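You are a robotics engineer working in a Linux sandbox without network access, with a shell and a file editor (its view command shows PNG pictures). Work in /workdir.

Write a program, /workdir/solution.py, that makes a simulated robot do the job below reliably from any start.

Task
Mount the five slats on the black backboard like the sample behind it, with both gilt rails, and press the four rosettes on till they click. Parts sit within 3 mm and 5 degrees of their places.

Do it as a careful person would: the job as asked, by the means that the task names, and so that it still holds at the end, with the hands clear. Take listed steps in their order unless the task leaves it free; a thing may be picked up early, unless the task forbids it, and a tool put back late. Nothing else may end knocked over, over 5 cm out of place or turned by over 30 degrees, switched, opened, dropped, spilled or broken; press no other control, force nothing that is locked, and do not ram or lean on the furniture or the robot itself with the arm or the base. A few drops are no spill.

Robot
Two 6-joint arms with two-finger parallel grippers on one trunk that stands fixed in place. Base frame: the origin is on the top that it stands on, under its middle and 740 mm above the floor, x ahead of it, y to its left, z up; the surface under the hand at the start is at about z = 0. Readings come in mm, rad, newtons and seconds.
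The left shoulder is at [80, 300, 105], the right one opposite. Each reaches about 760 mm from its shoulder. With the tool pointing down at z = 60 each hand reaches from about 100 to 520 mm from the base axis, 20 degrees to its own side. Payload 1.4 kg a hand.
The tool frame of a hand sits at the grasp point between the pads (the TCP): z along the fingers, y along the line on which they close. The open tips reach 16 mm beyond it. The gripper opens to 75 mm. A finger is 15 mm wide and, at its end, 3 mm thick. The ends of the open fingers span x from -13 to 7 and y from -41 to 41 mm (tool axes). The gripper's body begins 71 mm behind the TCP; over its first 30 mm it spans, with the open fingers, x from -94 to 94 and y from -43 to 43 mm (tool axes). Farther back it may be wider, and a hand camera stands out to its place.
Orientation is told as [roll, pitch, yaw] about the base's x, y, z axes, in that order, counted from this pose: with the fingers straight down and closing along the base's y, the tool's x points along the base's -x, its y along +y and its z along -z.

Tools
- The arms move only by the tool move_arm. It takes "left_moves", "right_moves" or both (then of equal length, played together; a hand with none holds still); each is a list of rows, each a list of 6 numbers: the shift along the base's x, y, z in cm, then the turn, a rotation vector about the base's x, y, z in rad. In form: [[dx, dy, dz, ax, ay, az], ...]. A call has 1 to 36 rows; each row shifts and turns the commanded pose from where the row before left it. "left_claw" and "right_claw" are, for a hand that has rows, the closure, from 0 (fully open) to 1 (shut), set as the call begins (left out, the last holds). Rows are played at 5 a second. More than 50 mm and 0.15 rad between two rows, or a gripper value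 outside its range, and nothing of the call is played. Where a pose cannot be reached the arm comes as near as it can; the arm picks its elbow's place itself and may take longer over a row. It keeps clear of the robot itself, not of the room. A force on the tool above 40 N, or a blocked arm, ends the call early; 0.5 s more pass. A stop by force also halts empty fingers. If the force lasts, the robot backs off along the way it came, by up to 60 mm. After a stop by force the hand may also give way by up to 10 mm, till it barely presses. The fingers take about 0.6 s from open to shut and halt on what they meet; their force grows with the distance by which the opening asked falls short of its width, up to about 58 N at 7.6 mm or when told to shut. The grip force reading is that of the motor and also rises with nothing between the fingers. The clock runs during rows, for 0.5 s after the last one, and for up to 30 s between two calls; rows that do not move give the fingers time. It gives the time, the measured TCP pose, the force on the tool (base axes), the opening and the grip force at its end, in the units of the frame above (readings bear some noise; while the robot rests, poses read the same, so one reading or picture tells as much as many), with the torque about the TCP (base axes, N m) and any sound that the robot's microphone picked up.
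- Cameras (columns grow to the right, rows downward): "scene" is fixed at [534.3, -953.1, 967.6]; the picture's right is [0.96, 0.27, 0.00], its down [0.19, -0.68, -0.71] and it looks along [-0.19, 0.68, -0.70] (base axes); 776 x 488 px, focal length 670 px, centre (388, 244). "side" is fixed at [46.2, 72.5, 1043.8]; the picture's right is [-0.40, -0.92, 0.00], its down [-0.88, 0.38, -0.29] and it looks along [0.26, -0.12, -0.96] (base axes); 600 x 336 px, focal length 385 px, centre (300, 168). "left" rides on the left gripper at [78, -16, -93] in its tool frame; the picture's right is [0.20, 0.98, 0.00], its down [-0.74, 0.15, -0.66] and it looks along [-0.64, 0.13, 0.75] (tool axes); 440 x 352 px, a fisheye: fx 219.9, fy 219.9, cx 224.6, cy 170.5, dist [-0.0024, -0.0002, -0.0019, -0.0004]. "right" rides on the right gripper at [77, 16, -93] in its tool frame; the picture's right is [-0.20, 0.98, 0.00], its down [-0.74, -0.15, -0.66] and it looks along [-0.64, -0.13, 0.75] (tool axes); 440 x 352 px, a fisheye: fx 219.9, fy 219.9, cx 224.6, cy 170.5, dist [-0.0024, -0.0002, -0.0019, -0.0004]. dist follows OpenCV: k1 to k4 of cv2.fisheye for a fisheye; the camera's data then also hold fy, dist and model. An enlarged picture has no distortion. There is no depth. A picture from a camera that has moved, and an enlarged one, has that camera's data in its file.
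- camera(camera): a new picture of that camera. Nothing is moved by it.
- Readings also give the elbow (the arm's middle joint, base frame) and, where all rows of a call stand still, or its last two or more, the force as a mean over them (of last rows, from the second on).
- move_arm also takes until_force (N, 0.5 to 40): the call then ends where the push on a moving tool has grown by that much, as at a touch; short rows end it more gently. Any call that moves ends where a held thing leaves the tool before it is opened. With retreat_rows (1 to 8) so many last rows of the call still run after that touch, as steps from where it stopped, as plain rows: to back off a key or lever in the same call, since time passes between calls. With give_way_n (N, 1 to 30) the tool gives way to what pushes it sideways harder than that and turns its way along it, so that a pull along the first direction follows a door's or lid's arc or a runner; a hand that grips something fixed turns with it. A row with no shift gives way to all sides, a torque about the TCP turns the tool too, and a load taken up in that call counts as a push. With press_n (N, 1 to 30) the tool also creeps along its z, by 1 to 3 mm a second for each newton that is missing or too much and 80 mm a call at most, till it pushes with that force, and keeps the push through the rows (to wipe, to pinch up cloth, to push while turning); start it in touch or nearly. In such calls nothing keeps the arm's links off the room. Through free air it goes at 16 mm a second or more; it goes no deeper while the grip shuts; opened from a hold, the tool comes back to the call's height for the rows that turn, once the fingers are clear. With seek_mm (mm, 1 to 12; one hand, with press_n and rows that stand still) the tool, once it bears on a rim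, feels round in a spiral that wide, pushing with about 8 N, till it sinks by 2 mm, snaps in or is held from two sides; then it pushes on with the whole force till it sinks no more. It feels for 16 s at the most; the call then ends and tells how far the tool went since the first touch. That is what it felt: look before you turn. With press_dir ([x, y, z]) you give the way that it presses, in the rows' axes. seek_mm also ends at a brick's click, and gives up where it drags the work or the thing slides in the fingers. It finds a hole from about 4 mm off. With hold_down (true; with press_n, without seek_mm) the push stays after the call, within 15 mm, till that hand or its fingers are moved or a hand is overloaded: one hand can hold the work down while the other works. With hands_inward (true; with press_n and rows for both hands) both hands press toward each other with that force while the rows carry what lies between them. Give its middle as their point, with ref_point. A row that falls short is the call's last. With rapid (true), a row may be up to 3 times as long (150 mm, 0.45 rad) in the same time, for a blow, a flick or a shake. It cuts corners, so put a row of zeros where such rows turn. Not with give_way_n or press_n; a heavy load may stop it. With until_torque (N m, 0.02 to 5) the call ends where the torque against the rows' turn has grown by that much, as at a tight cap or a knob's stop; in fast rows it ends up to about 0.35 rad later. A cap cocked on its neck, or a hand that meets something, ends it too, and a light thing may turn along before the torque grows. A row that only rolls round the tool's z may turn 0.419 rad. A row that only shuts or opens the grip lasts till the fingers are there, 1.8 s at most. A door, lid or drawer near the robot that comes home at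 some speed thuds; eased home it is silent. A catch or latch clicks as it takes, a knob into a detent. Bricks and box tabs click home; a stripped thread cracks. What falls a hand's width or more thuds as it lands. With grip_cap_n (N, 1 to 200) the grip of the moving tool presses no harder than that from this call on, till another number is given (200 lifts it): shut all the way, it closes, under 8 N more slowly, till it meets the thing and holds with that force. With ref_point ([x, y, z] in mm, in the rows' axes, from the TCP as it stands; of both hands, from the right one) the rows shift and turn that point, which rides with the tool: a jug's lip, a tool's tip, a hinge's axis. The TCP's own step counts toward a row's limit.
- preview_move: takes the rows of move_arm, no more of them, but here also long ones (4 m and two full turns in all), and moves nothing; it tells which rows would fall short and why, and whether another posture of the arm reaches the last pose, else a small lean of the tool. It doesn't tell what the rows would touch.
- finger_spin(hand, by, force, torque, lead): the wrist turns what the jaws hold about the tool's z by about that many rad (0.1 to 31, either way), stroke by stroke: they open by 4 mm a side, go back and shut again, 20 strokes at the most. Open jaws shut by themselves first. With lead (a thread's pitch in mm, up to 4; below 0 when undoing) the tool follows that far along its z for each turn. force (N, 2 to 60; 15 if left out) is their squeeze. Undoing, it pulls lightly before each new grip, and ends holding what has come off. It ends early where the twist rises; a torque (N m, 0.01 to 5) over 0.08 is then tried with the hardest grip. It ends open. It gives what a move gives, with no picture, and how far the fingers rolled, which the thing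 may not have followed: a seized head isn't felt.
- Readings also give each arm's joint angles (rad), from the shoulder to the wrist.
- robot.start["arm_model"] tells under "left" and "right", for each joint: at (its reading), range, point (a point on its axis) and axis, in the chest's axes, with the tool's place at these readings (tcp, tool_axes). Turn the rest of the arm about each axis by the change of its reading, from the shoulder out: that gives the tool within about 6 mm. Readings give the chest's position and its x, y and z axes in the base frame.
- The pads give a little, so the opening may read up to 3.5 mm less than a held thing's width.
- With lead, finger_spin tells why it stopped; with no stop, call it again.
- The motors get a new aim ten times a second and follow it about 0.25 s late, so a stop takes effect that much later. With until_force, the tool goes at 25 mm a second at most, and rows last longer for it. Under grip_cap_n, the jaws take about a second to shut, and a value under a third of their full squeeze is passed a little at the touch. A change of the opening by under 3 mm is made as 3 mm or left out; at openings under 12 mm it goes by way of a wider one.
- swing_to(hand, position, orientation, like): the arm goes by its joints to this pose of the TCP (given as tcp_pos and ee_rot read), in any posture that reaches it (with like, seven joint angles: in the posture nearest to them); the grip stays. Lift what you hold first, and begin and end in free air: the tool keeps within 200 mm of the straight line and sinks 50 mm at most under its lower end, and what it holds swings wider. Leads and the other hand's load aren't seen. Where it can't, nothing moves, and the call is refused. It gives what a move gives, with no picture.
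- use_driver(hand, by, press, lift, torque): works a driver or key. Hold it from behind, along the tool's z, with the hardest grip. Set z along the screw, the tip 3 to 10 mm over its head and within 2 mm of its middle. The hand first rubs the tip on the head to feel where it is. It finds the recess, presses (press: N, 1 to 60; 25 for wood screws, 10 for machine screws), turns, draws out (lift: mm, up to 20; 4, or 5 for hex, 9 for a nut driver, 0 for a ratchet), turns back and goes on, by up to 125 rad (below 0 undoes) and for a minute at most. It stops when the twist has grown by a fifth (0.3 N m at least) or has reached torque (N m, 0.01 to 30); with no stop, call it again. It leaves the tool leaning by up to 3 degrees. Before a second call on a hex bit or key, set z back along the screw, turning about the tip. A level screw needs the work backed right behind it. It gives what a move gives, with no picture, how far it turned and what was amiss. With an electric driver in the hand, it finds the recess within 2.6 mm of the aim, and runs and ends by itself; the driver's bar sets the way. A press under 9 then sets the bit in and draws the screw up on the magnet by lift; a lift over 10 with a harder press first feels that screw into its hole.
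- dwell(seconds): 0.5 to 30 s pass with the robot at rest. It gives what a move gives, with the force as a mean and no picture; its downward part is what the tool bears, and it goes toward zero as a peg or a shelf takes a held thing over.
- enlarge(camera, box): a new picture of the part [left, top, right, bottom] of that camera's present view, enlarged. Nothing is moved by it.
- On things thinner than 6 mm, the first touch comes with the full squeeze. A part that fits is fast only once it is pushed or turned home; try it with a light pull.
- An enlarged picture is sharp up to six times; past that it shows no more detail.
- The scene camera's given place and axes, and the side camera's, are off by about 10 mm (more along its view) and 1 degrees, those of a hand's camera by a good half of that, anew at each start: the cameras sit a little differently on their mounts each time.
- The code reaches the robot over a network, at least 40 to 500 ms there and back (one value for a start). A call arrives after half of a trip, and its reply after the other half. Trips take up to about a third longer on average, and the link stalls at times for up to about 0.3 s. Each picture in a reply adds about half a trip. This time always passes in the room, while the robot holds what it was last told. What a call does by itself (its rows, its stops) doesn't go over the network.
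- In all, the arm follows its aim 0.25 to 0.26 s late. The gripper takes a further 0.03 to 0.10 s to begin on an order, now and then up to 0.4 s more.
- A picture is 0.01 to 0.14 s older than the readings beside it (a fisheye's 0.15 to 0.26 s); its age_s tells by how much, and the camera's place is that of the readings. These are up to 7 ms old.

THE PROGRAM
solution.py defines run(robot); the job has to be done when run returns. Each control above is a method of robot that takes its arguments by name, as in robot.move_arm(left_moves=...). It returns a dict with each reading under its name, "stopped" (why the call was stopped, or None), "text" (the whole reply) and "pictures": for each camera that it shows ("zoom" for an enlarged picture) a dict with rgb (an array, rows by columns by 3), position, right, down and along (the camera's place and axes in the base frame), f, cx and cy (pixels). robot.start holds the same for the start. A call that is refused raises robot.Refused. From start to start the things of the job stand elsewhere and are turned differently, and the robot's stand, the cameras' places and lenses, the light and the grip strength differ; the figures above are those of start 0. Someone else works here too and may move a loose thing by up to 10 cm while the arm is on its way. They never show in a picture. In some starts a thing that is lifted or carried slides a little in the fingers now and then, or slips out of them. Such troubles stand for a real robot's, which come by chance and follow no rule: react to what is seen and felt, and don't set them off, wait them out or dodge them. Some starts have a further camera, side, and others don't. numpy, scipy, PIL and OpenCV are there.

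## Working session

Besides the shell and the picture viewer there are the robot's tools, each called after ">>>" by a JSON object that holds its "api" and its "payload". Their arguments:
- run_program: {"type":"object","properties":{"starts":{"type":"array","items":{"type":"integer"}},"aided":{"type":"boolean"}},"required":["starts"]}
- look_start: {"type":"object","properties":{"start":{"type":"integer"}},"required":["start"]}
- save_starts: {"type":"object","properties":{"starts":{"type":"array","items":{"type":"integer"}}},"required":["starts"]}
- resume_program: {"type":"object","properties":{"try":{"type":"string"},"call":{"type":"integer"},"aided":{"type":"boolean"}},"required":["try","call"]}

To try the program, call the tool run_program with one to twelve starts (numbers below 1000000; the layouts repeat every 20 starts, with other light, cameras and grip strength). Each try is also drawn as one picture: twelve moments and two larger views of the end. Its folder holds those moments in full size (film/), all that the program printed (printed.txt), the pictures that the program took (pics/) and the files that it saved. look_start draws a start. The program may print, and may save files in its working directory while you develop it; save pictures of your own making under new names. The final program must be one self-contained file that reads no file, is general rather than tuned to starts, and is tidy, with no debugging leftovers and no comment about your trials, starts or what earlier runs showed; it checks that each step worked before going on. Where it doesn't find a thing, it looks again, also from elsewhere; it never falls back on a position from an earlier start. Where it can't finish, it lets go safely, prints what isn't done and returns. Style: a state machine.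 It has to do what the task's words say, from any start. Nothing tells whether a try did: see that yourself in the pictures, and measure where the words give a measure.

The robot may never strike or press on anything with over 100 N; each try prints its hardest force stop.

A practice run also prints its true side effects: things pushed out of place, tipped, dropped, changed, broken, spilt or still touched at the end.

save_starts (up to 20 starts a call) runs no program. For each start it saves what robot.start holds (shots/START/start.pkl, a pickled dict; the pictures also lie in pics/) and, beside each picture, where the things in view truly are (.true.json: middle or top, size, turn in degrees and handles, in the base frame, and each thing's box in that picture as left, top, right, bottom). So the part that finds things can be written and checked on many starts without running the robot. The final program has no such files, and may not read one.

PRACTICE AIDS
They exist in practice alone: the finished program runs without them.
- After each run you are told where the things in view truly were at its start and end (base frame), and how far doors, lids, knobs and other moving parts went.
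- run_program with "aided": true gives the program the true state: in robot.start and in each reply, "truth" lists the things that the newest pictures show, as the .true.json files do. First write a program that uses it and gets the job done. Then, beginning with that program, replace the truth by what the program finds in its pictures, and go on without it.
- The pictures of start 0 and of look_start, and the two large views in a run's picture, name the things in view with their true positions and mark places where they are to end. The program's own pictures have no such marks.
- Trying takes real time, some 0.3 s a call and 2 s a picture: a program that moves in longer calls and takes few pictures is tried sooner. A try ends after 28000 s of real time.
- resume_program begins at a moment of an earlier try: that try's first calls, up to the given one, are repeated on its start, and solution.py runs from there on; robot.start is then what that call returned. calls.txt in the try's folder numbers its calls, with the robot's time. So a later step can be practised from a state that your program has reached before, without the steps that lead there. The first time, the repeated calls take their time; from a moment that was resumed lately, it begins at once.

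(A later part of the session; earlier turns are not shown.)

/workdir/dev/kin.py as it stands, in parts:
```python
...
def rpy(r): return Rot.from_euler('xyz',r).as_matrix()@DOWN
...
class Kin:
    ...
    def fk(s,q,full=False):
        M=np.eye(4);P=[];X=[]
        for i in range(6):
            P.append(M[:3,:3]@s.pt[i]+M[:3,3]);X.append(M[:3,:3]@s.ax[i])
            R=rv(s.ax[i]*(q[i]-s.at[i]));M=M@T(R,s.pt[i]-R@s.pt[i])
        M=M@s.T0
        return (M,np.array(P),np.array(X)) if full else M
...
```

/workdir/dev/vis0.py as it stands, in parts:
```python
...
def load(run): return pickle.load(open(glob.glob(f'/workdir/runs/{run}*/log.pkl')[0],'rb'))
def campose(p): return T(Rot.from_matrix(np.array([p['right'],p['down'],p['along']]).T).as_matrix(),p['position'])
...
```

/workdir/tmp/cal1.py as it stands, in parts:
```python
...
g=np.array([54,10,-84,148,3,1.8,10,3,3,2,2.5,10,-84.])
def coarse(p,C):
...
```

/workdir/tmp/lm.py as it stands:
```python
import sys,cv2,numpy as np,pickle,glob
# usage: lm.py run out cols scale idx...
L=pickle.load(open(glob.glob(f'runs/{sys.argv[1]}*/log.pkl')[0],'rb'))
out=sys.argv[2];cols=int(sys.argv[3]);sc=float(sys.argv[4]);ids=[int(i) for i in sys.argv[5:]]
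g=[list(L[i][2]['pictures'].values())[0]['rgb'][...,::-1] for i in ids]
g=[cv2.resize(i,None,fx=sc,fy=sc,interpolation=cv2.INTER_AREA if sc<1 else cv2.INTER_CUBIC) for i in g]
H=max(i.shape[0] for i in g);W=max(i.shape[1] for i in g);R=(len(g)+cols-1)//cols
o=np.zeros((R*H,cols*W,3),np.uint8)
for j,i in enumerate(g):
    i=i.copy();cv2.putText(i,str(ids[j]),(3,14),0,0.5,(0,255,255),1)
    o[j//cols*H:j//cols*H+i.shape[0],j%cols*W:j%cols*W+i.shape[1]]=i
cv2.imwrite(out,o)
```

>>> {"api": "run_program", "payload": {"starts": [4]}}

```text
start 4: the program ran to its end; ended at 291 s after 172 calls; force stops 0; side effects: none; picture: runs/005_start4/film.png
truly, at the start (base frame, mm): small red slat middle [335.0, -380.0, 6.0], turned -94.0 degrees; small blue slat middle [252.0, 145.0, 6.0], turned -94.0 degrees; small purple slat middle [352.0, -280.0, 6.0], turned -91.0 degrees; small green slat middle [263.0, 307.0, 6.0], turned -95.0 degrees; small orange slat middle [222.0, 225.0, 6.0], turned -87.0 degrees; gilt rail middle [477.0, 125.0, 6.0], turned -90.0 degrees; gilt rail middle [484.0, -248.0, 6.0], turned -90.0 degrees; red rosette middle [603.0, 154.0, 9.0], turned -62.0 degrees; red rosette middle [615.0, 210.0, 9.0], turned 115.0 degrees; red rosette middle [557.0, -279.0, 9.0], turned 91.0 degrees; red rosette middle [614.0, -261.0, 9.0], turned 121.0 degrees; medium butterfly key middle [369.0, -477.0, 11.0], turned -86.0 degrees; brass thumb nut middle [464.0, -478.0, 8.0], turned 90.0 degrees; large butterfly key middle [264.0, -477.0, 11.0], turned -95.0 degrees; black backboard middle [329.0, -62.0, 29.0], turned -90.0 degrees; brass thumb nut middle [464.0, -541.0, 8.0], turned 90.0 degrees
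truly, at the end (base frame, mm): small red slat middle [335.0, -380.0, 6.0], turned -94.0 degrees; small blue slat middle [252.0, 145.0, 6.0], turned -94.0 degrees; small purple slat middle [352.0, -280.0, 6.0], turned -91.0 degrees; small green slat middle [263.0, 307.0, 6.0], turned -95.0 degrees; small orange slat middle [222.0, 225.0, 6.0], turned -87.0 degrees; gilt rail middle [477.0, 125.0, 6.0], turned -90.0 degrees; gilt rail middle [484.0, -248.0, 6.0], turned -90.0 degrees; red rosette middle [603.0, 154.0, 9.0], turned -62.0 degrees; red rosette middle [615.0, 210.0, 9.0], turned 115.0 degrees; red rosette middle [557.0, -279.0, 9.0], turned 91.0 degrees; red rosette middle [614.0, -261.0, 9.0], turned 121.0 degrees; black backboard middle [329.0, -62.0, 29.0], turned -90.0 degrees; large butterfly key middle [264.0, -477.0, 11.0], turned -95.0 degrees; medium butterfly key middle [369.0, -477.0, 11.0], turned -86.0 degrees
02] [0.747, 0.272, 0.0, 1.752, 0.991, 1.689, 0.742] F [-1.0, -0.5, 0.0] w 75.0 0.0 None
[290, -172, 60][0, 0, 0] 148.7 [293.0, -169.6, 57.8] [-0.003, -0.009, -0.002] [0.443, 0.159, 0.0, 1.923, 1.054, 1.578, 0.445] F [1.1, -0.2, -0.2] w 75.0 0.0 None
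[330, -152, 110][0, -20, 0] 151.6 [328.1, -152.5, 108.3] [0.003, -0.331, 0.007] [0.522, 0.007, 0.0, 1.876, 0.967, 1.73, 0.492] F [0.1, -0.3, -0.2] w 75.0 0.1 None
[290, -132, 100][15, -5, 0] 154.4 [292.0, -130.3, 102.4] [0.262, -0.106, -0.013] [0.454, 0.005, 0.0, 1.925, 0.998, 1.384, 0.473] F [-0.1, -0.1, 0.6] w 75.0 0.1 None
[290, -132, 100][-15, -5, 0] 157.6 [289.3, -133.5, 99.2] [-0.255, -0.082, 0.003] [0.675, 0.267, 0.0, 1.635, 1.339, 1.82, 0.696] F [-1.3, -0.8, -1.4] w 75.0 0.0 None
[300, -122, 100][0, -10, -30] 160.8 [300.5, -123.0, 100.3] [-0.015, -0.175, -0.513] [0.593, 0.119, 0.0, 1.778, 1.18, 1.733, 1.103] F [2.0, 1.6, 0.4] w 75.0 0.0 None
[300, -122, 100][0, -10, 45] 165.6 [299.9, -120.9, 100.1] [0.003, -0.171, 0.765] [0.646, 0.117, 0.0, 1.784, 1.072, 1.546, -0.117] F [-1.2, -2.3, -0.4] w 75.0 0.0 None
[280, -92, 90][0, -10, 90] 169.5 [282.7, -91.9, 92.5] [-0.005, -0.178, 1.574] [0.785, 0.127, 0.0, 1.801, 1.084, 1.449, -0.78] F [1.8, 1.9, 0.1] w 75.0 0.0 None
[330, -122, 70][0, -25, 90] 172.1 [329.0, -122.0, 68.8] [0.007, -0.431, 1.576] [0.503, 0.105, 0.0, 1.934, 0.895, 1.192, -1.037] F [1.1, 0.4, 1.1] w 75.0 0.0 None
[250, -122, 90][0, 0, 20] 176.7 [249.2, -120.7, 89.4] [0.003, -0.004, 0.349] [0.7, 0.117, 0.0, 1.843, 1.176, 1.569, 0.349] F [-0.2, -1.2, -0.1] w 75.0 0.0 None
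[300, -116, 55][0, -5, 0] 179.4 [297.9, -115.6, 57.6] [0.0, -0.087, 0.007] [0.606, 0.211, 0.0, 1.85, 1.009, 1.621, 0.595] F [-0.7, -0.3, 0.1] w 75.0 0.1 None
 261.8 [398.3, -298.0, 121.3] [0.012, -0.693, -0.351] [0.093, -0.171, 0.0, 2.096, 0.567, 1.836, 0.347] F [0.6, 0.9, 1.7] w 75.0 0.1 None
 265.3 [398.2, -298.2, 121.1] [0.011, -0.698, -0.346] [0.093, -0.173, 0.0, 2.101, 0.562, 1.838, 0.344] F [0.1, 0.8, 0.1] w 40.0 0.0 None
 268.9 [397.3, -298.3, 121.0] [0.01, -0.695, -0.351] [0.093, -0.173, 0.0, 2.1, 0.565, 1.838, 0.349] F [-1.3, -0.3, -1.1] w 19.0 0.1 None
 272.5 [398.5, -298.9, 121.4] [0.014, -0.698, -0.352] [0.091, -0.173, 0.0, 2.101, 0.56, 1.838, 0.347] F [1.7, -0.5, 0.2] w 0.0 42.8 None
 284.6 [291.4, -81.2, 168.6] [0.004, -1.134, 1.556] [0.36, -0.272, 0.0, 2.171, 0.581, 0.564, -0.826] F [-0.3, 0.4, -1.3] w 74.8 0.1 None
170 [300, 60, 165] 3.32 times; it has an f, cx an
172 [300, 60, 165] 3.32 times; it has an f, cx an
```

```bash
cd /workdir; python3 - <<'E'
import sys;sys.path.insert(0,'dev')
from vis0 import *
L=load('005');print([(i,n) for i,(n,k,r) in enumerate(L) if n=='enlarge'])
print([ (i,r['text'][r['text'].find('out of')-20:][:150]) for i,(n,k,r) in enumerate(L) if 'out of' in r['text']])
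E
python3 tmp/lm.py 005 tmp/a.png 3 1.1 73 76 82 72 170 172
```

```text
[(73, 'enlarge'), (76, 'enlarge'), (79, 'enlarge'), (82, 'enlarge'), (156, 'enlarge'), (159, 'enlarge'), (162, 'enlarge'), (165, 'enlarge'), (170, 'enlarge'), (172, 'enlarge')]
[(11, '1, 319.9]\nleft hand out of reach, approached as far as the arm can: row 4 (row 4: joint 4 at its end (1 is at the shoulder); short by 4.0 mm and 0.035')]
```

View /workdir/tmp/a.png

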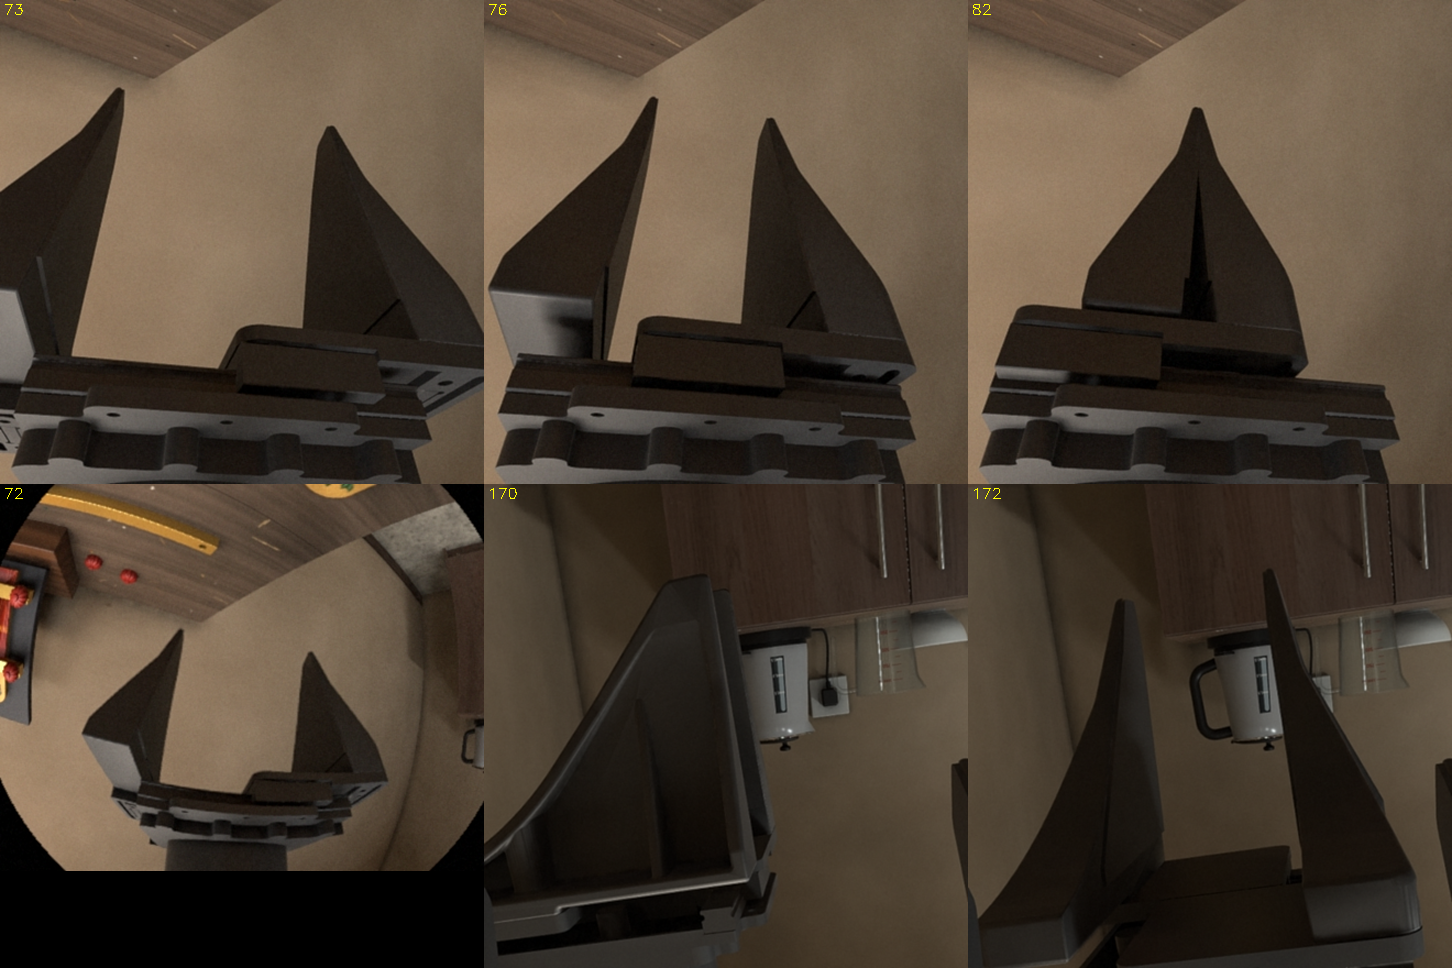

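```bash
cd /workdir; mkdir -p src; cat > src/a_geometry.py <<'E'
import itertools
from dataclasses import dataclass, field

import cv2
import numpy as np
from scipy.spatial import ConvexHull
from scipy.spatial.transform import Rotation

# ----------------------------------------------------------------------------
# Rigid poses: 4 x 4 matrices, millimetres
# ----------------------------------------------------------------------------

UP = np.array([0.0, 0.0, 1.0])
TOOL_DOWN = np.diag([-1.0, 1.0, -1.0])
inv = np.linalg.inv
norm = np.linalg.norm


def unit(v):
    return v / (norm(v, axis=-1, keepdims=True) + 1e-12)


def rotation(vector):
    return cv2.Rodrigues(np.array(vector, float))[0]


def rotation_vector(matrix):
    return Rotation.from_matrix(matrix[:3, :3]).as_rotvec()


def pose(place, axes=None):
    result = np.eye(4)
    result[:3, 3] = place
    if axes is not None:
        result[:3, :3] = axes
    return result


def flat_pose(x, y, z, yaw=0.0):
    return pose([x, y, z], rotation([0.0, 0.0, yaw]))


def apply(frame, points):
    return np.asarray(points, float) @ frame[:3, :3].T + frame[:3, 3]


def nudged(frame, twist):
    """The frame shifted and turned about its own origin, in its own axes."""
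    return frame @ pose(twist[:3], rotation(twist[3:]))


def twist_between(start, end):
    """The twist with which nudged(start, twist) is end."""
    step = inv(start) @ end
    return np.r_[step[:3, 3], rotation_vector(step)]


def shifted(frame, shift):
    return pose(shift) @ frame


def yaw_of(frame):
    return np.arctan2(frame[1, 0], frame[0, 0])


def tilt_of(frame):
    return np.arccos(np.clip(frame[2, 2], -1.0, 1.0))


def wrapped(angle):
    return (angle + np.pi) % (2 * np.pi) - np.pi


def tool_axes(yaw, lean=0.0, roll=0.0):
    """Fingers down, leaning forward by lean and sideways by roll, facing along yaw."""
    return Rotation.from_euler("xyz", [roll, -lean, yaw]).as_matrix() @ TOOL_DOWN


def box_corners(xs, ys, zs):
    return np.array(list(itertools.product(xs, ys, zs)), float)


class Solid:
    """A convex body."""

    def __init__(self, corners):
        self.corners = np.asarray(corners, float)
        self.planes = np.unique(ConvexHull(self.corners).equations.round(5), axis=0)

    def distance(self, points):
        """How far outside the points lie, at the least; negative inside."""
        return (points @ self.planes[:, :3].T + self.planes[:, 3]).max(axis=1)

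    def hides(self, eye, points, margin):
        """Which of the points the body, grown by margin, hides from the eye."""
        start = self.planes[:, :3] @ eye + self.planes[:, 3] - margin
        slope = (points - eye) @ self.planes[:, :3].T
        crossing = -start / np.where(np.abs(slope) < 1e-9, 1e-9, slope)
        enters = np.where(slope < 0, crossing, 0.0).max(axis=1)
        leaves = np.where(slope >= 0, crossing, 1.0).min(axis=1)
        return enters < leaves
E
cat > src/b_picture.py <<'E'


# ----------------------------------------------------------------------------
# Pictures, and fitting outlines to their edges
# ----------------------------------------------------------------------------

class Picture:
    """One picture with its lens. Points are given in the camera's own axes."""

    def __init__(self, data):
        self.rgb = np.asarray(data["rgb"], np.float32)
        self.focal = np.array([data["f"], data.get("fy", data["f"])], float)
        self.centre = np.array([data["cx"], data["cy"]], float) - 0.5
        self.fisheye = data.get("dist")
        axes = np.array([data["right"], data["down"], data["along"]], float).T
        self.told_pose = pose(data["position"], Rotation.from_matrix(axes).as_matrix())
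        self.size = np.array(self.rgb.shape[1::-1])
        self.smooth = cv2.GaussianBlur(self.rgb, (0, 0), 0.6 if self.fisheye is not None else 0.9)
        lit = (self.rgb.max(axis=2) > 3).astype(np.uint8)
        self.lit = cv2.erode(cv2.dilate(lit, np.ones((7, 7))), np.ones((15, 15))) > 0

    def project(self, points):
        if self.fisheye is None:
            return self.centre + self.focal * points[..., :2] / np.maximum(points[..., 2:], 1e-3)
        radius = norm(points[..., :2], axis=-1, keepdims=True) + 1e-9
        angle = np.arctan2(radius, points[..., 2:])
        bent = angle * (1 + sum(k * angle ** (2 * n + 2) for n, k in enumerate(self.fisheye)))
        bent = np.where(angle < 1.4, bent, 10.0)
        return self.centre + self.focal * bent * points[..., :2] / radius

    def rays(self, pixels):
        plane = (np.asarray(pixels, float) - self.centre) / self.focal
        if self.fisheye is None:
            return unit(np.c_[plane, np.ones(len(plane))])
        bent = angle = norm(plane, axis=1) + 1e-9
        for _ in range(4):
            angle = bent / (1 + sum(k * angle ** (2 * n + 2) for n, k in enumerate(self.fisheye)))
        return np.c_[plane * (np.sin(angle) / bent)[:, None], np.cos(angle)]

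    def shows(self, pixels, border=3):
        inside = ((pixels >= border) & (pixels <= self.size - 1 - border)).all(axis=-1)
        spot = np.clip(pixels, 0, self.size - 1).astype(int)
        return inside & self.lit[spot[..., 1], spot[..., 0]]

    def colours(self, pixels):
        """Colours at a two-dimensional array of pixel places."""
        return cv2.remap(self.smooth, pixels.astype(np.float32), None, cv2.INTER_LINEAR,
                         borderMode=cv2.BORDER_REPLICATE)


@dataclass
class Outline:
    """Points on a body's edges. Seen from the eye, the edge runs counterclockwise round
    the side on which the colour mix (channel) is the higher."""

    points: np.ndarray
    tangents: np.ndarray
    channels: np.ndarray
    weights: np.ndarray

    @staticmethod
    def of(points, tangents, channel, weight=1.0):
        count = len(points)
        return Outline(np.asarray(points, float), np.broadcast_to(tangents, (count, 3)),
                       np.broadcast_to(channel, (count, 3)), np.full(count, weight))

    @staticmethod
    def joined(outlines):
        return Outline(*(np.concatenate(column) for column in zip(*(vars(o).values() for o in outlines))))

    def only(self, chosen):
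        return Outline(*(column[chosen] for column in vars(self).values()))

    def moved(self, frame):
        return Outline(apply(frame, self.points), self.tangents @ frame[:3, :3].T, self.channels, self.weights)


def line_outline(start, end, count, channel, weight=1.0):
    start, end = np.array(start, float), np.array(end, float)
    share = (np.arange(count)[:, None] + 0.5) / count
    return Outline.of(start + share * (end - start), unit(end - start), channel, weight)


def arc_outline(centre, radius, first, last, count, channel, weight=1.0):
    angle = first + (np.arange(count) + 0.5) / count * (last - first)
    spoke = np.c_[np.cos(angle), np.sin(angle), np.zeros(count)]
    return Outline.of(centre + radius * spoke, np.sign(last - first) * np.cross(UP, spoke), channel, weight)


def turned_outline(foot, profile, eye, count, channel, weight=1.0):
    """Silhouette of an upright turned shape; profile lists (radius, height)."""
    radius, height = np.array(profile, float).T
    sight = unit(foot + UP * height.mean() - eye)
    across = unit(np.cross(sight, UP) + 1e-9)
    angle = (np.arange(count)[:, None] + 0.5) / count * 2 * np.pi
    normal = np.cos(angle) * across + np.sin(angle) * np.cross(sight, across)
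    ring = (np.outer(norm(normal[:, :2], axis=1), radius) + np.outer(normal[:, 2], height)).argmax(axis=1)
    points = foot + unit(normal * [1, 1, 0]) * radius[ring, None] + np.outer(height[ring], UP)
    widest = height[radius == radius.max()]
    for side, level in itertools.product((1, -1), np.arange(widest.min() + 2, widest.max(), 3.0)):
        points = np.vstack([points, foot + side * radius.max() * across + level * UP])
        normal = np.vstack([normal, side * across])
    return Outline.of(points, np.cross(normal, sight), channel, weight)


@dataclass
class Fit:
    """A body's pose in a camera's axes, and how well the picture bears it out."""

    pose: np.ndarray
    support: float
    count: int
    covariance: np.ndarray = field(repr=False)


def find_edges(picture, outline, reach):
    """Looks for the outline's edges within reach (pixels) across it.
    Gives its normals, the edge pixels, which were found and which were in view."""
    pixels = picture.project(outline.points)
    along = unit(picture.project(outline.points + 0.05 * outline.tangents) - pixels)
    normals = np.c_[-along[:, 1], along[:, 0]]
    steps = np.arange(-round(2 * reach) - 4, round(2 * reach) + 5) * 0.5
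    track = pixels[:, None] + steps[None, :, None] * normals[:, None]
    colours = sum(picture.colours(track + s * along[:, None]) for s in (-0.7, 0.7)) / 2
    level = np.einsum("nsc,nc->ns", colours, outline.channels)
    fall, steps = level[:, :-4] - level[:, 4:], steps[2:-2]
    peak = np.zeros(fall.shape, bool)
    peak[:, 1:-1] = (fall[:, 1:-1] >= fall[:, :-2]) & (fall[:, 1:-1] > fall[:, 2:])
    best = (fall * peak * np.exp(-0.5 * (steps / reach) ** 2)).argmax(axis=1)
    rows = np.arange(len(best))
    strength = fall[rows, best] * peak[rows, best]
    mass = np.clip(fall - 0.65 * strength[:, None], 0, None) * (np.abs(steps - steps[best, None]) < 1.6)
    offset = (mass * steps).sum(axis=1) / (mass.sum(axis=1) + 1e-9)
    in_view = picture.shows(pixels) & (outline.points[:, 2] > 5)
    return normals, pixels + offset[:, None] * normals, in_view & (strength > 3.0), in_view


def fit_outline(pictures, outline_for, guess, spread, slack=(5.0, 3.0, 1.5, 0.8), anchor=None):
    """Fits a body's pose in the axes of the camera that took the pictures.

    outline_for(pose) gives the body's visible outline in its own frame. spread is the
    doubt in the anchor (the guess, unless given) along and about the body's axes.
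    slack lists, round by round, how many millimetres the edges are looked for."""
    current, anchor = guess, guess if anchor is None else anchor
    prior = np.diag(np.asarray(spread, float) ** -2)
    information, support, count = prior, 0.0, 0
    for millimetres in slack:
        outline = outline_for(current)
        if len(outline.points) < 6:
            return Fit(current, 0.0, 0, inv(prior))
        placed, matches, shown = outline.moved(current), [], 0
        for picture in pictures:
            scale = picture.focal[0] / np.median(norm(placed.points, axis=1))
            reach = float(np.clip(millimetres * scale, 2.0, 30.0))
            normals, edges, found, in_view = find_edges(picture, placed, reach)
            matches.append((picture, outline.only(found), normals[found], edges[found], reach))
            shown += in_view.sum()
        for tightness in (0.6, 0.35, 0.2):
            information, pull, count = prior.copy(), prior @ twist_between(current, anchor), 0
            for picture, part, normals, edges, reach in matches:
                points = apply(current, part.points)
                pixels = picture.project(points)
                slope = np.stack([((picture.project(points + 0.01 * axis) - pixels) * normals).sum(axis=1) * 100
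                                  for axis in current[:3, :3].T], axis=1)
                jacobian = np.c_[slope, np.cross(part.points, slope)]
                miss = ((edges - pixels) * normals).sum(axis=1)
                weight = part.weights / (1 + (miss / max(0.6, tightness * reach)) ** 2) ** 2 / max(1.0, reach / 4) ** 2
                information += jacobian.T @ (weight[:, None] * jacobian)
                pull += jacobian.T @ (weight * miss)
                count += int((np.abs(miss) < max(1.0, 0.4 * reach)).sum())
            current = nudged(current, np.linalg.solve(information, pull))
        support = count / max(shown, 1)
    return Fit(current, support, count, inv(information))
E
cat > tmp/t1.py <<'E'
import sys,pickle,glob;sys.path.insert(0,'dev');sys.path.insert(0,'tmp')
import cal1
from vis0 import load,campose
from kin import Kin,rpy
for f in ('a_geometry','b_picture'): exec(open(f'src/{f}.py').read())
cal1.g[:]=[54,10,-85,148,3,1.8,9,2.5,3,1.8,2.5,10,-85]
WARM=np.array([1,0,-.9])
def board_outline(P):
    eye=inv(P)[:3,3]
    o=[turned_outline(np.array([x,54.*k,0]),[(2.9,0),(2.9,6.5),(1.8,8.9)],eye,14,WARM) for x in (10,-85) for k in range(-2,3)]
    o+=[turned_outline(np.array([x,148.*k,0]),[(2.9,12),(2.9,30.5),(1.8,32.9)],eye,10,WARM) for x in (10,-85) for k in (1,-1)]
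    return Outline.joined(o)
out={}
for run,by in (('005',-62),('003',88),('004',88)):
    L=load(run);B=pose([329,by,20]);D=[]
    for i,(n,k,r) in enumerate(L):
        if n=='move_arm': last=r;tag=k.get('tag')
        if n=='camera' and k['camera'] in('left','right'):
            h=k['camera'];p=r['pictures'][h];c0=campose(p)
            if not(150<last[h+'_tcp_pos'][0]<390 and abs(last[h+'_tcp_pos'][1]-by)<140 and last[h+'_tcp_pos'][2]<150) or (run=='003' and i>29) or (run=='004' and i>15): continue
            S=pose([0,88-by,-4]);C=inv(S)@cal1.coarse(p,S@c0)
            f=fit_outline([Picture(p)],board_outline,inv(C)@B,[10,10,10,.1,.1,.1])
            C=B@inv(f.pose);D.append(dict(h=h,q=np.array(last[h+'_joint angles'])[[0,1,3,4,5,6]],c0=c0,C=C,tag=tag,M=pose(last[h+'_tcp_pos'],rpy(last[h+'_ee_rot'])),f=f))
            if not tag: print(run,i,h,(C[:3,3]-c0[:3,3]).round(1),np.degrees(rotation_vector(C@inv(c0))).round(2),round(f.support,2),f.count)
    out[run]=(L[0][2],[{k:v for k,v in d.items() if k!='f'} for d in D])
pickle.dump(out,open('tmp/t1.pkl','wb'))
D=out['005'][1]
for h in ('left','right'):
    for mode in ('plain','dither','uni'):
        E=[];E2=[]
        for d in D:
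            if d['h']==h and d['tag'] and d['tag'][0]==mode:
                X=inv(d['c0'])@d['M'] if not E else X
                M=d['C']@X;t=d['tag'][1];E.append(np.r_[M[:3,3]-t[:3],(rotation_vector(M[:3,:3]@TOOL_DOWN)-t[3:])*100])
        print(h,mode,np.std(E,axis=0,ddof=1).round(2),np.mean(E,axis=0).round(1))
E
time python3 tmp/t1.py
```

```text
005 2 left [-13.8 -11.5   1.3] [ 0.17 -2.65  3.93] 0.95 210
005 4 left [-14.5 -12.2  -0.8] [-0.21 -2.81  3.9 ] 0.78 208
005 6 left [-15.1 -11.7  -1.4] [-0.6  -2.87  3.86] 0.85 220
005 8 left [-14.3 -11.5  -0.1] [ 0.41 -2.95  3.61] 0.87 180
005 10 left [-15.7 -11.9   0.2] [-1.01 -2.82  3.8 ] 0.89 145
005 12 left [-13.9 -13.8  -3.9] [-0.68 -3.96  3.49] 0.87 187
005 14 left [-15.4 -10.2   2.3] [ 0.29 -1.74  3.88] 0.82 219
005 16 left [-10.2 -12.8   0.3] [-0.29 -3.31  3.84] 0.97 173
005 18 left [-19.3  -6.2   0.6] [-0.46 -2.16  3.99] 0.74 189
005 20 left [-19.4   0.9   3. ] [-0.01 -1.77  4.09] 0.91 202
005 22 left [-20.6   2.4   5.3] [ 0.71 -1.24  4.01] 0.69 170
005 24 left [-16.7 -10.1  -1. ] [-0.03 -2.76  3.86] 0.72 193
005 26 left [-15.9 -12.   -0.5] [-0.03 -2.87  3.7 ] 0.7 171
005 85 right [ -3.2  -1.  -12.9] [-0.51 -1.51  2.31] 0.89 184
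005 87 right [ -3.6  -0.2 -14.4] [-0.19 -1.85  2.23] 0.88 226
005 89 right [ -3.2  -0.8 -14. ] [-0.06 -1.94  2.28] 0.78 188
005 91 right [ -4.4  -1.  -14. ] [-0.42 -1.88  2.36] 0.82 148
005 93 right [ -0.1  -0.5 -10. ] [-0.76 -1.18  2.06] 0.93 124
005 95 right [ -4.2   1.7 -14.7] [-0.5  -2.33  2.28] 0.9 242
005 97 right [ -3.   -2.1 -13.3] [ 0.23 -1.6   2.34] 0.88 182
005 99 right [ -6.7  -1.4 -13.1] [-0.32 -2.08  2.57] 0.86 146
005 101 right [ -0.5   4.4 -11.7] [-0.8  -1.63  2.12] 0.8 188
005 103 right [-1.5 10.2 -8.7] [-1.19 -1.75  2.29] 0.96 197
005 105 right [-0.9 11.2 -6. ] [-1.68 -2.07  2.38] 0.76 170
005 107 right [ -2.7   1.3 -14.7] [-0.08 -1.71  2.27] 0.66 177
005 109 right [ -4.1  -0.5 -14.1] [-0.1  -1.84  2.49] 0.75 164
003 2 left [-0.7 -3.6  8.3] [ 2.98  2.78 -1.19] 0.93 108
003 5 left [-0.5 -0.2  4.6] [ 2.84  2.16 -1.26] 0.91 158
003 8 left [-3.5  3.4  3.5] [ 2.92  1.45 -1.21] 0.77 191
003 11 left [-3.2  5.   0.5] [ 3.3   0.49 -1.19] 0.88 235
003 14 left [-3.3  5.2 -0. ] [ 3.18  0.57 -1.49] 0.76 203
003 17 left [-1.9  4.4  6.9] [ 3.35  1.21 -1.46] 0.75 172
003 20 left [1.5 4.9 9.7] [ 4.18  1.01 -1.17] 0.76 186
003 23 left [-4.8  2.2  3.9] [ 2.88  1.66 -1.42] 0.85 209
003 28 left [-3.7  4.3  3.3] [ 2.96  1.44 -1.22] 0.77 189
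004 3 left [-4.2  2.6  4.8] [ 2.63  1.93 -1.2 ] 0.88 182
004 12 left [-5.8  8.  -4.1] [ 3.87  0.78 -0.61] 0.84 197
left plain [1.23 0.75 1.02 0.19 0.26 0.28] [286.8 -14.   56.2   0.5 -13.1   6.6]
left dither [0.3  0.18 0.64 0.12 0.26 0.15] [287.  -13.7  56.8   0.5 -13.3   6.9]
left uni [0.33 0.64 1.42 0.41 0.23 0.32] [288.7 -11.8  57.7   0.7 -13.7   6.9]
right plain [0.43 0.52 0.32 0.16 0.04 0.08] [ 298.6 -113.4   44.9   -0.1  -12.     4.3]
right dither [0.34 0.35 0.58 0.18 0.19 0.19] [ 299.3 -114.8   43.4   -0.7  -11.9    4.1]
right uni [0.29 0.39 0.57 0.16 0.19 0.24] [ 300.  -115.9   45.1   -0.7  -11.9    3.9]
real	0m3.735s
user	0m3.559s
sys	0m0.319s
```

```bash
cd /workdir; cat > tmp/t2.py <<'E'
import sys,pickle;sys.path.insert(0,'dev')
from kin import Kin,rpy
from scipy.optimize import least_squares
exec(open('src/a_geometry.py').read())
np.set_printoptions(precision=2,suppress=True,linewidth=200)
out=pickle.load(open('tmp/t1.pkl','rb'))
sets=[(out['005'][0],[d for d in out['005'][1] if d['h']==h and not d['tag']],h) for h in ('left','right')]+[(out['003'][0],out['003'][1]+out['004'][1],'left')]
for st,D,h in sets:
    k=Kin(st,h);X0=inv(k.fk(D[0]['q']))@D[0]['c0']
    print(h,'told cam vs fk',np.std([twist_between(k.fk(d['q'])@X0,d['c0'])*[1,1,1,57,57,57] for d in D],axis=0),X0[:3,3])
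    def tau(q):
        M,P,X=k.fk(q,True);pts=[(P[1]+P[2])/2,(P[2]+P[3])/2,P[4],P[5]*.6+M[:3,3]*.4];ms=[1.4,1.0,.8,.9];first=[1,2,3,5]
        return np.array([sum(m*np.cross(p-P[j],[0,0,-9.8e-3])@X[j] for p,m,f in zip(pts,ms,first) if f>=j) for j in range(6)])
    for d in D: d['tau']=tau(d['q'])
    for name,sg in (('offs',[.04]*6+[4]*3+[.008]*3+[1e-6]*6+[1e-6]*6+[1e-6]*6),('+comp',[.04]*6+[4]*3+[.008]*3+[.01]*6+[1e-6]*6+[1e-6]*6),('+base',[.04]*6+[4]*3+[.008]*3+[.01]*6+[2,2,2,.005,.005,.005]+[1e-6]*6),('+gain',[.04]*6+[4]*3+[.008]*3+[.01]*6+[1e-6]*6+[.02]*6)):
        sg=np.array(sg)
        def E(x): return np.array([twist_between(nudged(np.eye(4),x[18:24])@k.fk(d['q']+x[:6]+x[12:18]*d['tau']+x[24:]*(d['q']-k.at))@nudged(X0,x[6:12]),d['C']) for d in D])
        r=least_squares(lambda u:np.r_[(E(u*sg)/[.5,.5,.5,.003,.003,.003]).ravel(),u],np.zeros(30));x=r.x*sg
        print(name,E(x).std(0)*[1,1,1,57,57,57],'off',np.degrees(x[:6]),'eye',X0[:3,:3]@x[6:9],np.degrees(x[9:12]),'comp',x[12:18]*1e3,x[18:24] if name=='+base' else x[24:]*100 if name=='+gain' else '')
E
python3 tmp/t2.py
```

```text
left told cam vs fk [0.27 0.33 0.4  0.05 0.04 0.06] [ 76.94 -15.14 -94.15]
offs [0.7  1.06 1.19 0.16 0.17 0.22] off [ 1.99 -1.88  2.96 -2.49  2.46  5.43] eye [ 4.89 -0.75 -6.27] [-0.1   0.19 -0.12] comp [-0.  0. -0.  0. -0. -0.] 
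+comp [0.6  0.64 0.56 0.18 0.14 0.22] off [ 2.   -4.67  2.39 -2.42  2.41  5.43] eye [ 5.   -0.72 -4.43] [-0.07  0.29 -0.03] comp [0.   4.8  1.02 8.16 6.71 1.26] 
+base [0.47 0.59 0.4  0.12 0.11 0.15] off [ 1.42 -2.14  1.09 -2.33  1.93  4.5 ] eye [ 5.03 -1.07 -3.94] [-0.08  0.12 -0.12] comp [-0.    2.5   1.07  8.82  3.26  1.38] [-4.67  0.3   0.76  0.   -0.01  0.01]
+gain [0.57 0.64 0.53 0.18 0.14 0.21] off [ 2.39 -3.31  1.58 -2.37  2.41  5.43] eye [ 4.59 -0.7  -4.49] [-0.2   0.24 -0.07] comp [-0.    2.34  3.74  5.66 -1.62  1.31] [-0.75  1.44 -0.69 -0.37 -1.42  0.11]
right told cam vs fk [0.26 0.14 0.28 0.03 0.05 0.05] [ 77.6   15.66 -94.61]
offs [0.8  0.72 1.12 0.22 0.14 0.21] off [ 2.27 -1.38  2.18 -2.21  2.08 -0.18] eye [-3.62 -2.04  7.39] [0.68 0.33 0.34] comp [ 0.  0. -0.  0.  0.  0.] 
+comp [0.72 0.62 0.85 0.22 0.14 0.2 ] off [ 2.28 -3.33  1.82 -2.13  2.01 -0.18] eye [-3.45 -2.17  8.72] [0.7  0.28 0.3 ] comp [ 0.    4.75  0.35  8.53 11.46  3.03] 
+base [0.27 0.48 0.46 0.14 0.11 0.1 ] off [ 1.19 -0.61  1.21 -2.29  1.48 -1.51] eye [-3.28 -1.72 10.17] [0.65 0.54 0.44] comp [-0.    1.15 -0.35 10.42  5.62  2.15] [-4.46  2.44  0.55 -0.01 -0.01 -0.01]
+gain [0.73 0.61 0.83 0.21 0.15 0.19] off [ 2.28 -3.15  1.89 -1.97  2.01 -0.18] eye [-3.7  -2.17  8.63] [0.6  0.31 0.32] comp [-0.    4.57 -0.36 13.02  4.11  3.04] [-0.01  0.42  0.67  1.26 -0.94  0.03]
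left told cam vs fk [0.26 0.27 0.19 0.05 0.04 0.07] [ 77.25 -16.45 -93.79]
offs [2.19 1.6  1.36 0.14 0.2  0.16] off [ 0.35  0.76  0.96  1.05  2.65 -0.79] eye [ 0.32 -2.2  -9.99] [ 0.43 -0.46 -0.28] comp [ 0. -0.  0. -0. -0. -0.] 
+comp [2.04 0.93 0.94 0.16 0.21 0.12] off [ 0.45  1.44 -6.33  1.55  2.61 -0.7 ] eye [ 0.66 -1.38 -9.66] [ 0.24 -0.47 -0.32] comp [ -0.    -0.85  21.65 -24.1  -16.75  -0.51] 
+base [0.66 0.69 0.59 0.17 0.21 0.14] off [ 0.4  -0.25  0.84  0.86  2.19 -0.22] eye [ 2.24 -1.28 -9.34] [ 0.19 -0.4  -0.3 ] comp [ 0.    0.05  4.55 -2.06 -2.87 -0.22] [ 5.49  1.02 -0.37  0.01 -0.   -0.01]
+gain [1.4  1.14 0.81 0.15 0.3  0.2 ] off [ 1.19  1.15 -4.69  1.55  2.5  -0.65] eye [ 0.94 -0.74 -9.77] [ 0.28 -0.4  -0.29] comp [ -0.     0.03  15.57 -17.36  -4.19  -0.42] [-2.09 -0.04  1.06  1.68  1.52 -0.07]
```

```bash
cd /workdir; cat > tmp/f1.py <<'E'
import sys,pickle;sys.path.insert(0,'dev')
from vis0 import load
from kin import rpy
from scipy.optimize import least_squares
from scipy.ndimage import distance_transform_edt,map_coordinates
for f in ('a_geometry','b_picture'): exec(open(f'src/{f}.py').read())
np.set_printoptions(precision=1,suppress=True,linewidth=200)
L=load('005')
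for h,ids in (('left',(73,76,79,82)),('right',(156,159,162,165))):
    obs=[]
    for i in ids:
        p=Picture(L[i][2]['pictures']['zoom']);r=L[i-2][2];w=r[h+'_width'];X=inv(pose(r[h+'_tcp_pos'],rpy(r[h+'_ee_rot'])))@p.told_pose
        g=p.smooth[...,0];th=(np.median(g[40:70,150:300])+np.percentile(g[150:280],8))/2
        m=(g<th).astype('u1');m[:72]=0;m[300:]=0
        cs=[c for c in cv2.findContours(m,0,1)[0] if cv2.contourArea(c)>2000]
        print(h,w,[cv2.approxPolyDP(c,.9,True)[:,0].tolist() for c in cs])
E
python3 tmp/f1.py
```

```text
left 75.0 [[[298, 115], [290, 129], [287, 142], [283, 178], [275, 297], [274, 298], [264, 298], [243, 295], [228, 295], [218, 299], [438, 299], [425, 273], [414, 256], [330, 160], [305, 117], [301, 114]], [[109, 80], [106, 80], [72, 121], [0, 174], [0, 262], [13, 263], [15, 265], [25, 299], [69, 299], [105, 139], [111, 105], [112, 82]]]
left 40.0 [[[379, 297], [366, 264], [361, 255], [286, 156], [263, 108], [259, 107], [256, 109], [250, 125], [242, 190], [242, 202], [241, 203], [234, 292], [232, 294], [223, 294], [213, 292], [156, 287], [144, 290], [140, 294], [139, 299], [379, 299]], [[154, 88], [150, 90], [129, 127], [18, 232], [5, 258], [6, 263], [35, 265], [78, 271], [80, 273], [77, 275], [67, 274], [63, 275], [60, 278], [58, 291], [64, 299], [117, 299], [149, 144], [149, 138], [157, 95], [157, 90]]]
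left 19.0 [[[55, 264], [56, 269], [59, 268], [88, 272], [94, 274], [93, 275], [71, 274], [62, 276], [61, 282], [58, 284], [60, 294], [65, 299], [342, 299], [332, 265], [324, 248], [258, 153], [242, 115], [241, 110], [237, 103], [232, 104], [225, 126], [217, 192], [217, 204], [211, 258], [211, 269], [209, 279], [209, 289], [206, 292], [153, 287], [149, 285], [179, 133], [179, 128], [181, 123], [184, 95], [181, 93], [177, 95], [166, 120], [156, 138], [65, 237]]]
left 0.0 [[[212, 99], [210, 98], [204, 99], [192, 135], [188, 143], [111, 242], [104, 269], [103, 280], [95, 281], [64, 277], [48, 279], [44, 283], [37, 299], [302, 299], [295, 263], [288, 245], [226, 144]]]
right 75.0 [[[139, 114], [136, 114], [128, 118], [89, 126], [88, 137], [68, 168], [61, 183], [57, 186], [56, 190], [4, 250], [0, 253], [0, 299], [122, 299], [117, 212], [113, 178], [113, 163], [111, 150], [108, 144], [112, 140], [112, 137], [117, 130], [119, 130], [123, 125], [127, 127], [128, 123], [140, 115]], [[314, 90], [312, 92], [312, 115], [319, 147], [319, 152], [355, 299], [439, 299], [439, 153], [436, 152], [423, 153], [425, 157], [422, 160], [421, 169], [417, 174], [413, 173], [409, 169], [401, 128], [397, 96], [398, 91], [401, 98], [400, 94], [401, 86], [399, 80], [401, 77], [407, 78], [408, 81], [411, 82], [412, 81], [411, 77], [414, 74], [420, 76], [424, 72], [389, 72], [404, 146], [405, 157], [407, 163], [406, 168], [398, 164], [366, 141], [319, 90], [317, 89]]]
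right 40.0 [[[136, 112], [133, 115], [105, 122], [96, 123], [88, 126], [86, 149], [82, 169], [82, 179], [89, 179], [97, 176], [101, 176], [112, 169], [113, 173], [103, 190], [87, 211], [85, 216], [67, 238], [59, 251], [41, 275], [35, 281], [32, 287], [27, 291], [23, 299], [170, 299], [166, 264], [161, 196], [157, 172], [155, 149], [147, 124], [145, 121], [142, 120], [138, 121], [126, 148], [116, 165], [114, 164], [110, 155], [110, 145], [113, 140], [113, 135], [117, 131], [117, 129], [123, 124], [127, 126], [138, 115]], [[261, 100], [260, 106], [263, 123], [267, 136], [270, 163], [285, 230], [287, 234], [287, 239], [300, 299], [439, 299], [439, 278], [425, 265], [424, 259], [422, 263], [311, 162], [296, 147], [269, 103], [265, 99]]]
right 19.0 [[[173, 116], [167, 117], [147, 169], [141, 180], [106, 231], [102, 240], [70, 288], [67, 290], [63, 299], [199, 299], [188, 186], [181, 139], [175, 119]], [[230, 106], [229, 110], [231, 127], [267, 298], [268, 299], [389, 299], [382, 288], [263, 159], [237, 107], [233, 104]]]
right 0.0 [[[198, 111], [196, 113], [180, 169], [120, 271], [119, 275], [114, 281], [111, 289], [108, 291], [108, 294], [105, 299], [327, 299], [226, 166], [219, 151], [206, 112], [204, 110]]]
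```

```bash
cd /workdir; cat > tmp/f2.py <<'E'
import sys,pickle;sys.path.insert(0,'dev')
from vis0 import load
from kin import rpy
from scipy.optimize import least_squares
for f in ('a_geometry','b_picture'): exec(open(f'src/{f}.py').read())
np.set_printoptions(precision=1,suppress=True,linewidth=200)
L=load('005');p=Picture(L[73][2]['pictures']['zoom']);r=L[71][2];X=inv(pose(r['left_tcp_pos'],rpy(r['left_ee_rot'])))@p.told_pose
print(X)
V={'Bapex':(1,{75:(301,114),40:(259.5,107),19:(234.5,103),0:(210,98)}),'Bfar':(1,{75:(288.5,133),40:(250,125),19:(225.5,122)}),'Bknee':(1,{75:(330,160),40:(283,151),19:(255,148),0:(226,143)}),'Bsh':(1,{75:(414,256),40:(359,252),19:(323,247),0:(288,244)}),
'Aapex':(-1,{75:(109,80),40:(154.5,88),19:(181,93),0:(206,98)}),'Aknee':(-1,{75:(72,121),40:(127,130),19:(157,136),0:(189,142)}),'Ash':(-1,{40:(18,232),19:(65,237),0:(111,242)}),'Acor':(-1,{40:(5,260),19:(55,264),0:(104,270)})}
for n,(s,o) in V.items():
    f=lambda x:np.concatenate([p.project(apply(inv(X),x+[0,s*w/2,0]))-u for w,u in o.items()])
    r=least_squares(f,[0,0,0.]);print(n,r.x,np.abs(r.fun).max().round(1))
# inner-face back projection
for w,pts,s in ((75,[(298,115),(290,129),(287,142),(283,178),(275,297)],1),(75,[(112,82),(111,105),(105,139),(69,299),(64,325)],-1),(40,[(256,109),(250,125),(242,190),(234,292)],1)):
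    d=p.rays(pts)@X[:3,:3].T
    for y0 in (0,1.):
        t=(s*w/2+y0-X[1,3])/d[:,1];print(w,s,y0,(X[:3,3]+t[:,None]*d)[:,[0,2]].tolist().__repr__()[:0],(X[:3,3]+t[:,None]*d)[:,[0,2]].ravel())
# side view by the other camera
p=Picture(L[170][2]['pictures']['zoom']);r=L[168][2];M=pose(r['left_tcp_pos'],rpy(r['left_ee_rot']));X=inv(M)@p.told_pose
pts=(np.array([(706,575),(672,579),(660,590),(600,690),(545,785),(515,822),(484,842),(712,590),(745,835),(760,880)])-[484,484])/1.1
d=p.rays(pts)@X[:3,:3].T;t=(-22-X[1,3])/d[:,1];P=X[:3,3]+t[:,None]*d;print(P-P[0])
E
python3 tmp/f2.py
```

```text
[[  0.2  -0.7  -0.6  76.8]
 [  1.    0.2   0.1 -15.7]
 [  0.   -0.7   0.8 -93.5]
 [  0.    0.    0.    1. ]]
Bapex [ 3.2  1.3 20. ] 0.5
Bfar [-8.7  0.9 22.6] 0.8
Bknee [ 3.   6.8 -5.1] 1.2
Bsh [  1.6  22.7 -40.6] 2.1
Aapex [ 2.4 -0.5 21.4] 0.8
Aknee [ 2.2 -6.5 -5.8] 2.1
Ash [  5.3 -23.1 -48.8] 1.7
Acor [  4.7 -23.3 -55.2] 1.9
75 1 0  [  2.8  19.6  -5.6  20.8 -10.5  18.  -20.9   6.8 -48.3 -31. ]
75 1 1.0  [  1.4  21.7  -7.1  22.9 -12.2  20.1 -22.8   8.6 -50.7 -29.9]
75 -1 0  [ -0.8  25.6 -11.7  25.1 -21.3  14.6 -47.5 -39.2 -52.6 -45.7]
75 -1 1.0  [  2.8  20.2  -7.6  19.7 -16.8   9.6 -41.8 -41.7 -46.6 -47.9]
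40 1 0  [  2.3  19.4  -6.   19.6 -24.1  -0.3 -44.5 -32.6]
40 1 1.0  [  0.2  22.6  -8.4  22.7 -26.9   2.3 -47.9 -30.9]
[[  0.    0.    0. ]
 [ -9.6   0.    0.9]
 [-13.6   0.   -1.3]
 [-36.9   0.  -24.9]
 [-60.4   0.  -49.3]
 [-72.8   0.  -58.9]
 [-84.4   0.  -63.4]
 [  0.9   0.   -4.2]
 [ -2.7   0.  -75.2]
 [ -0.7   0.  -90. ]]
```

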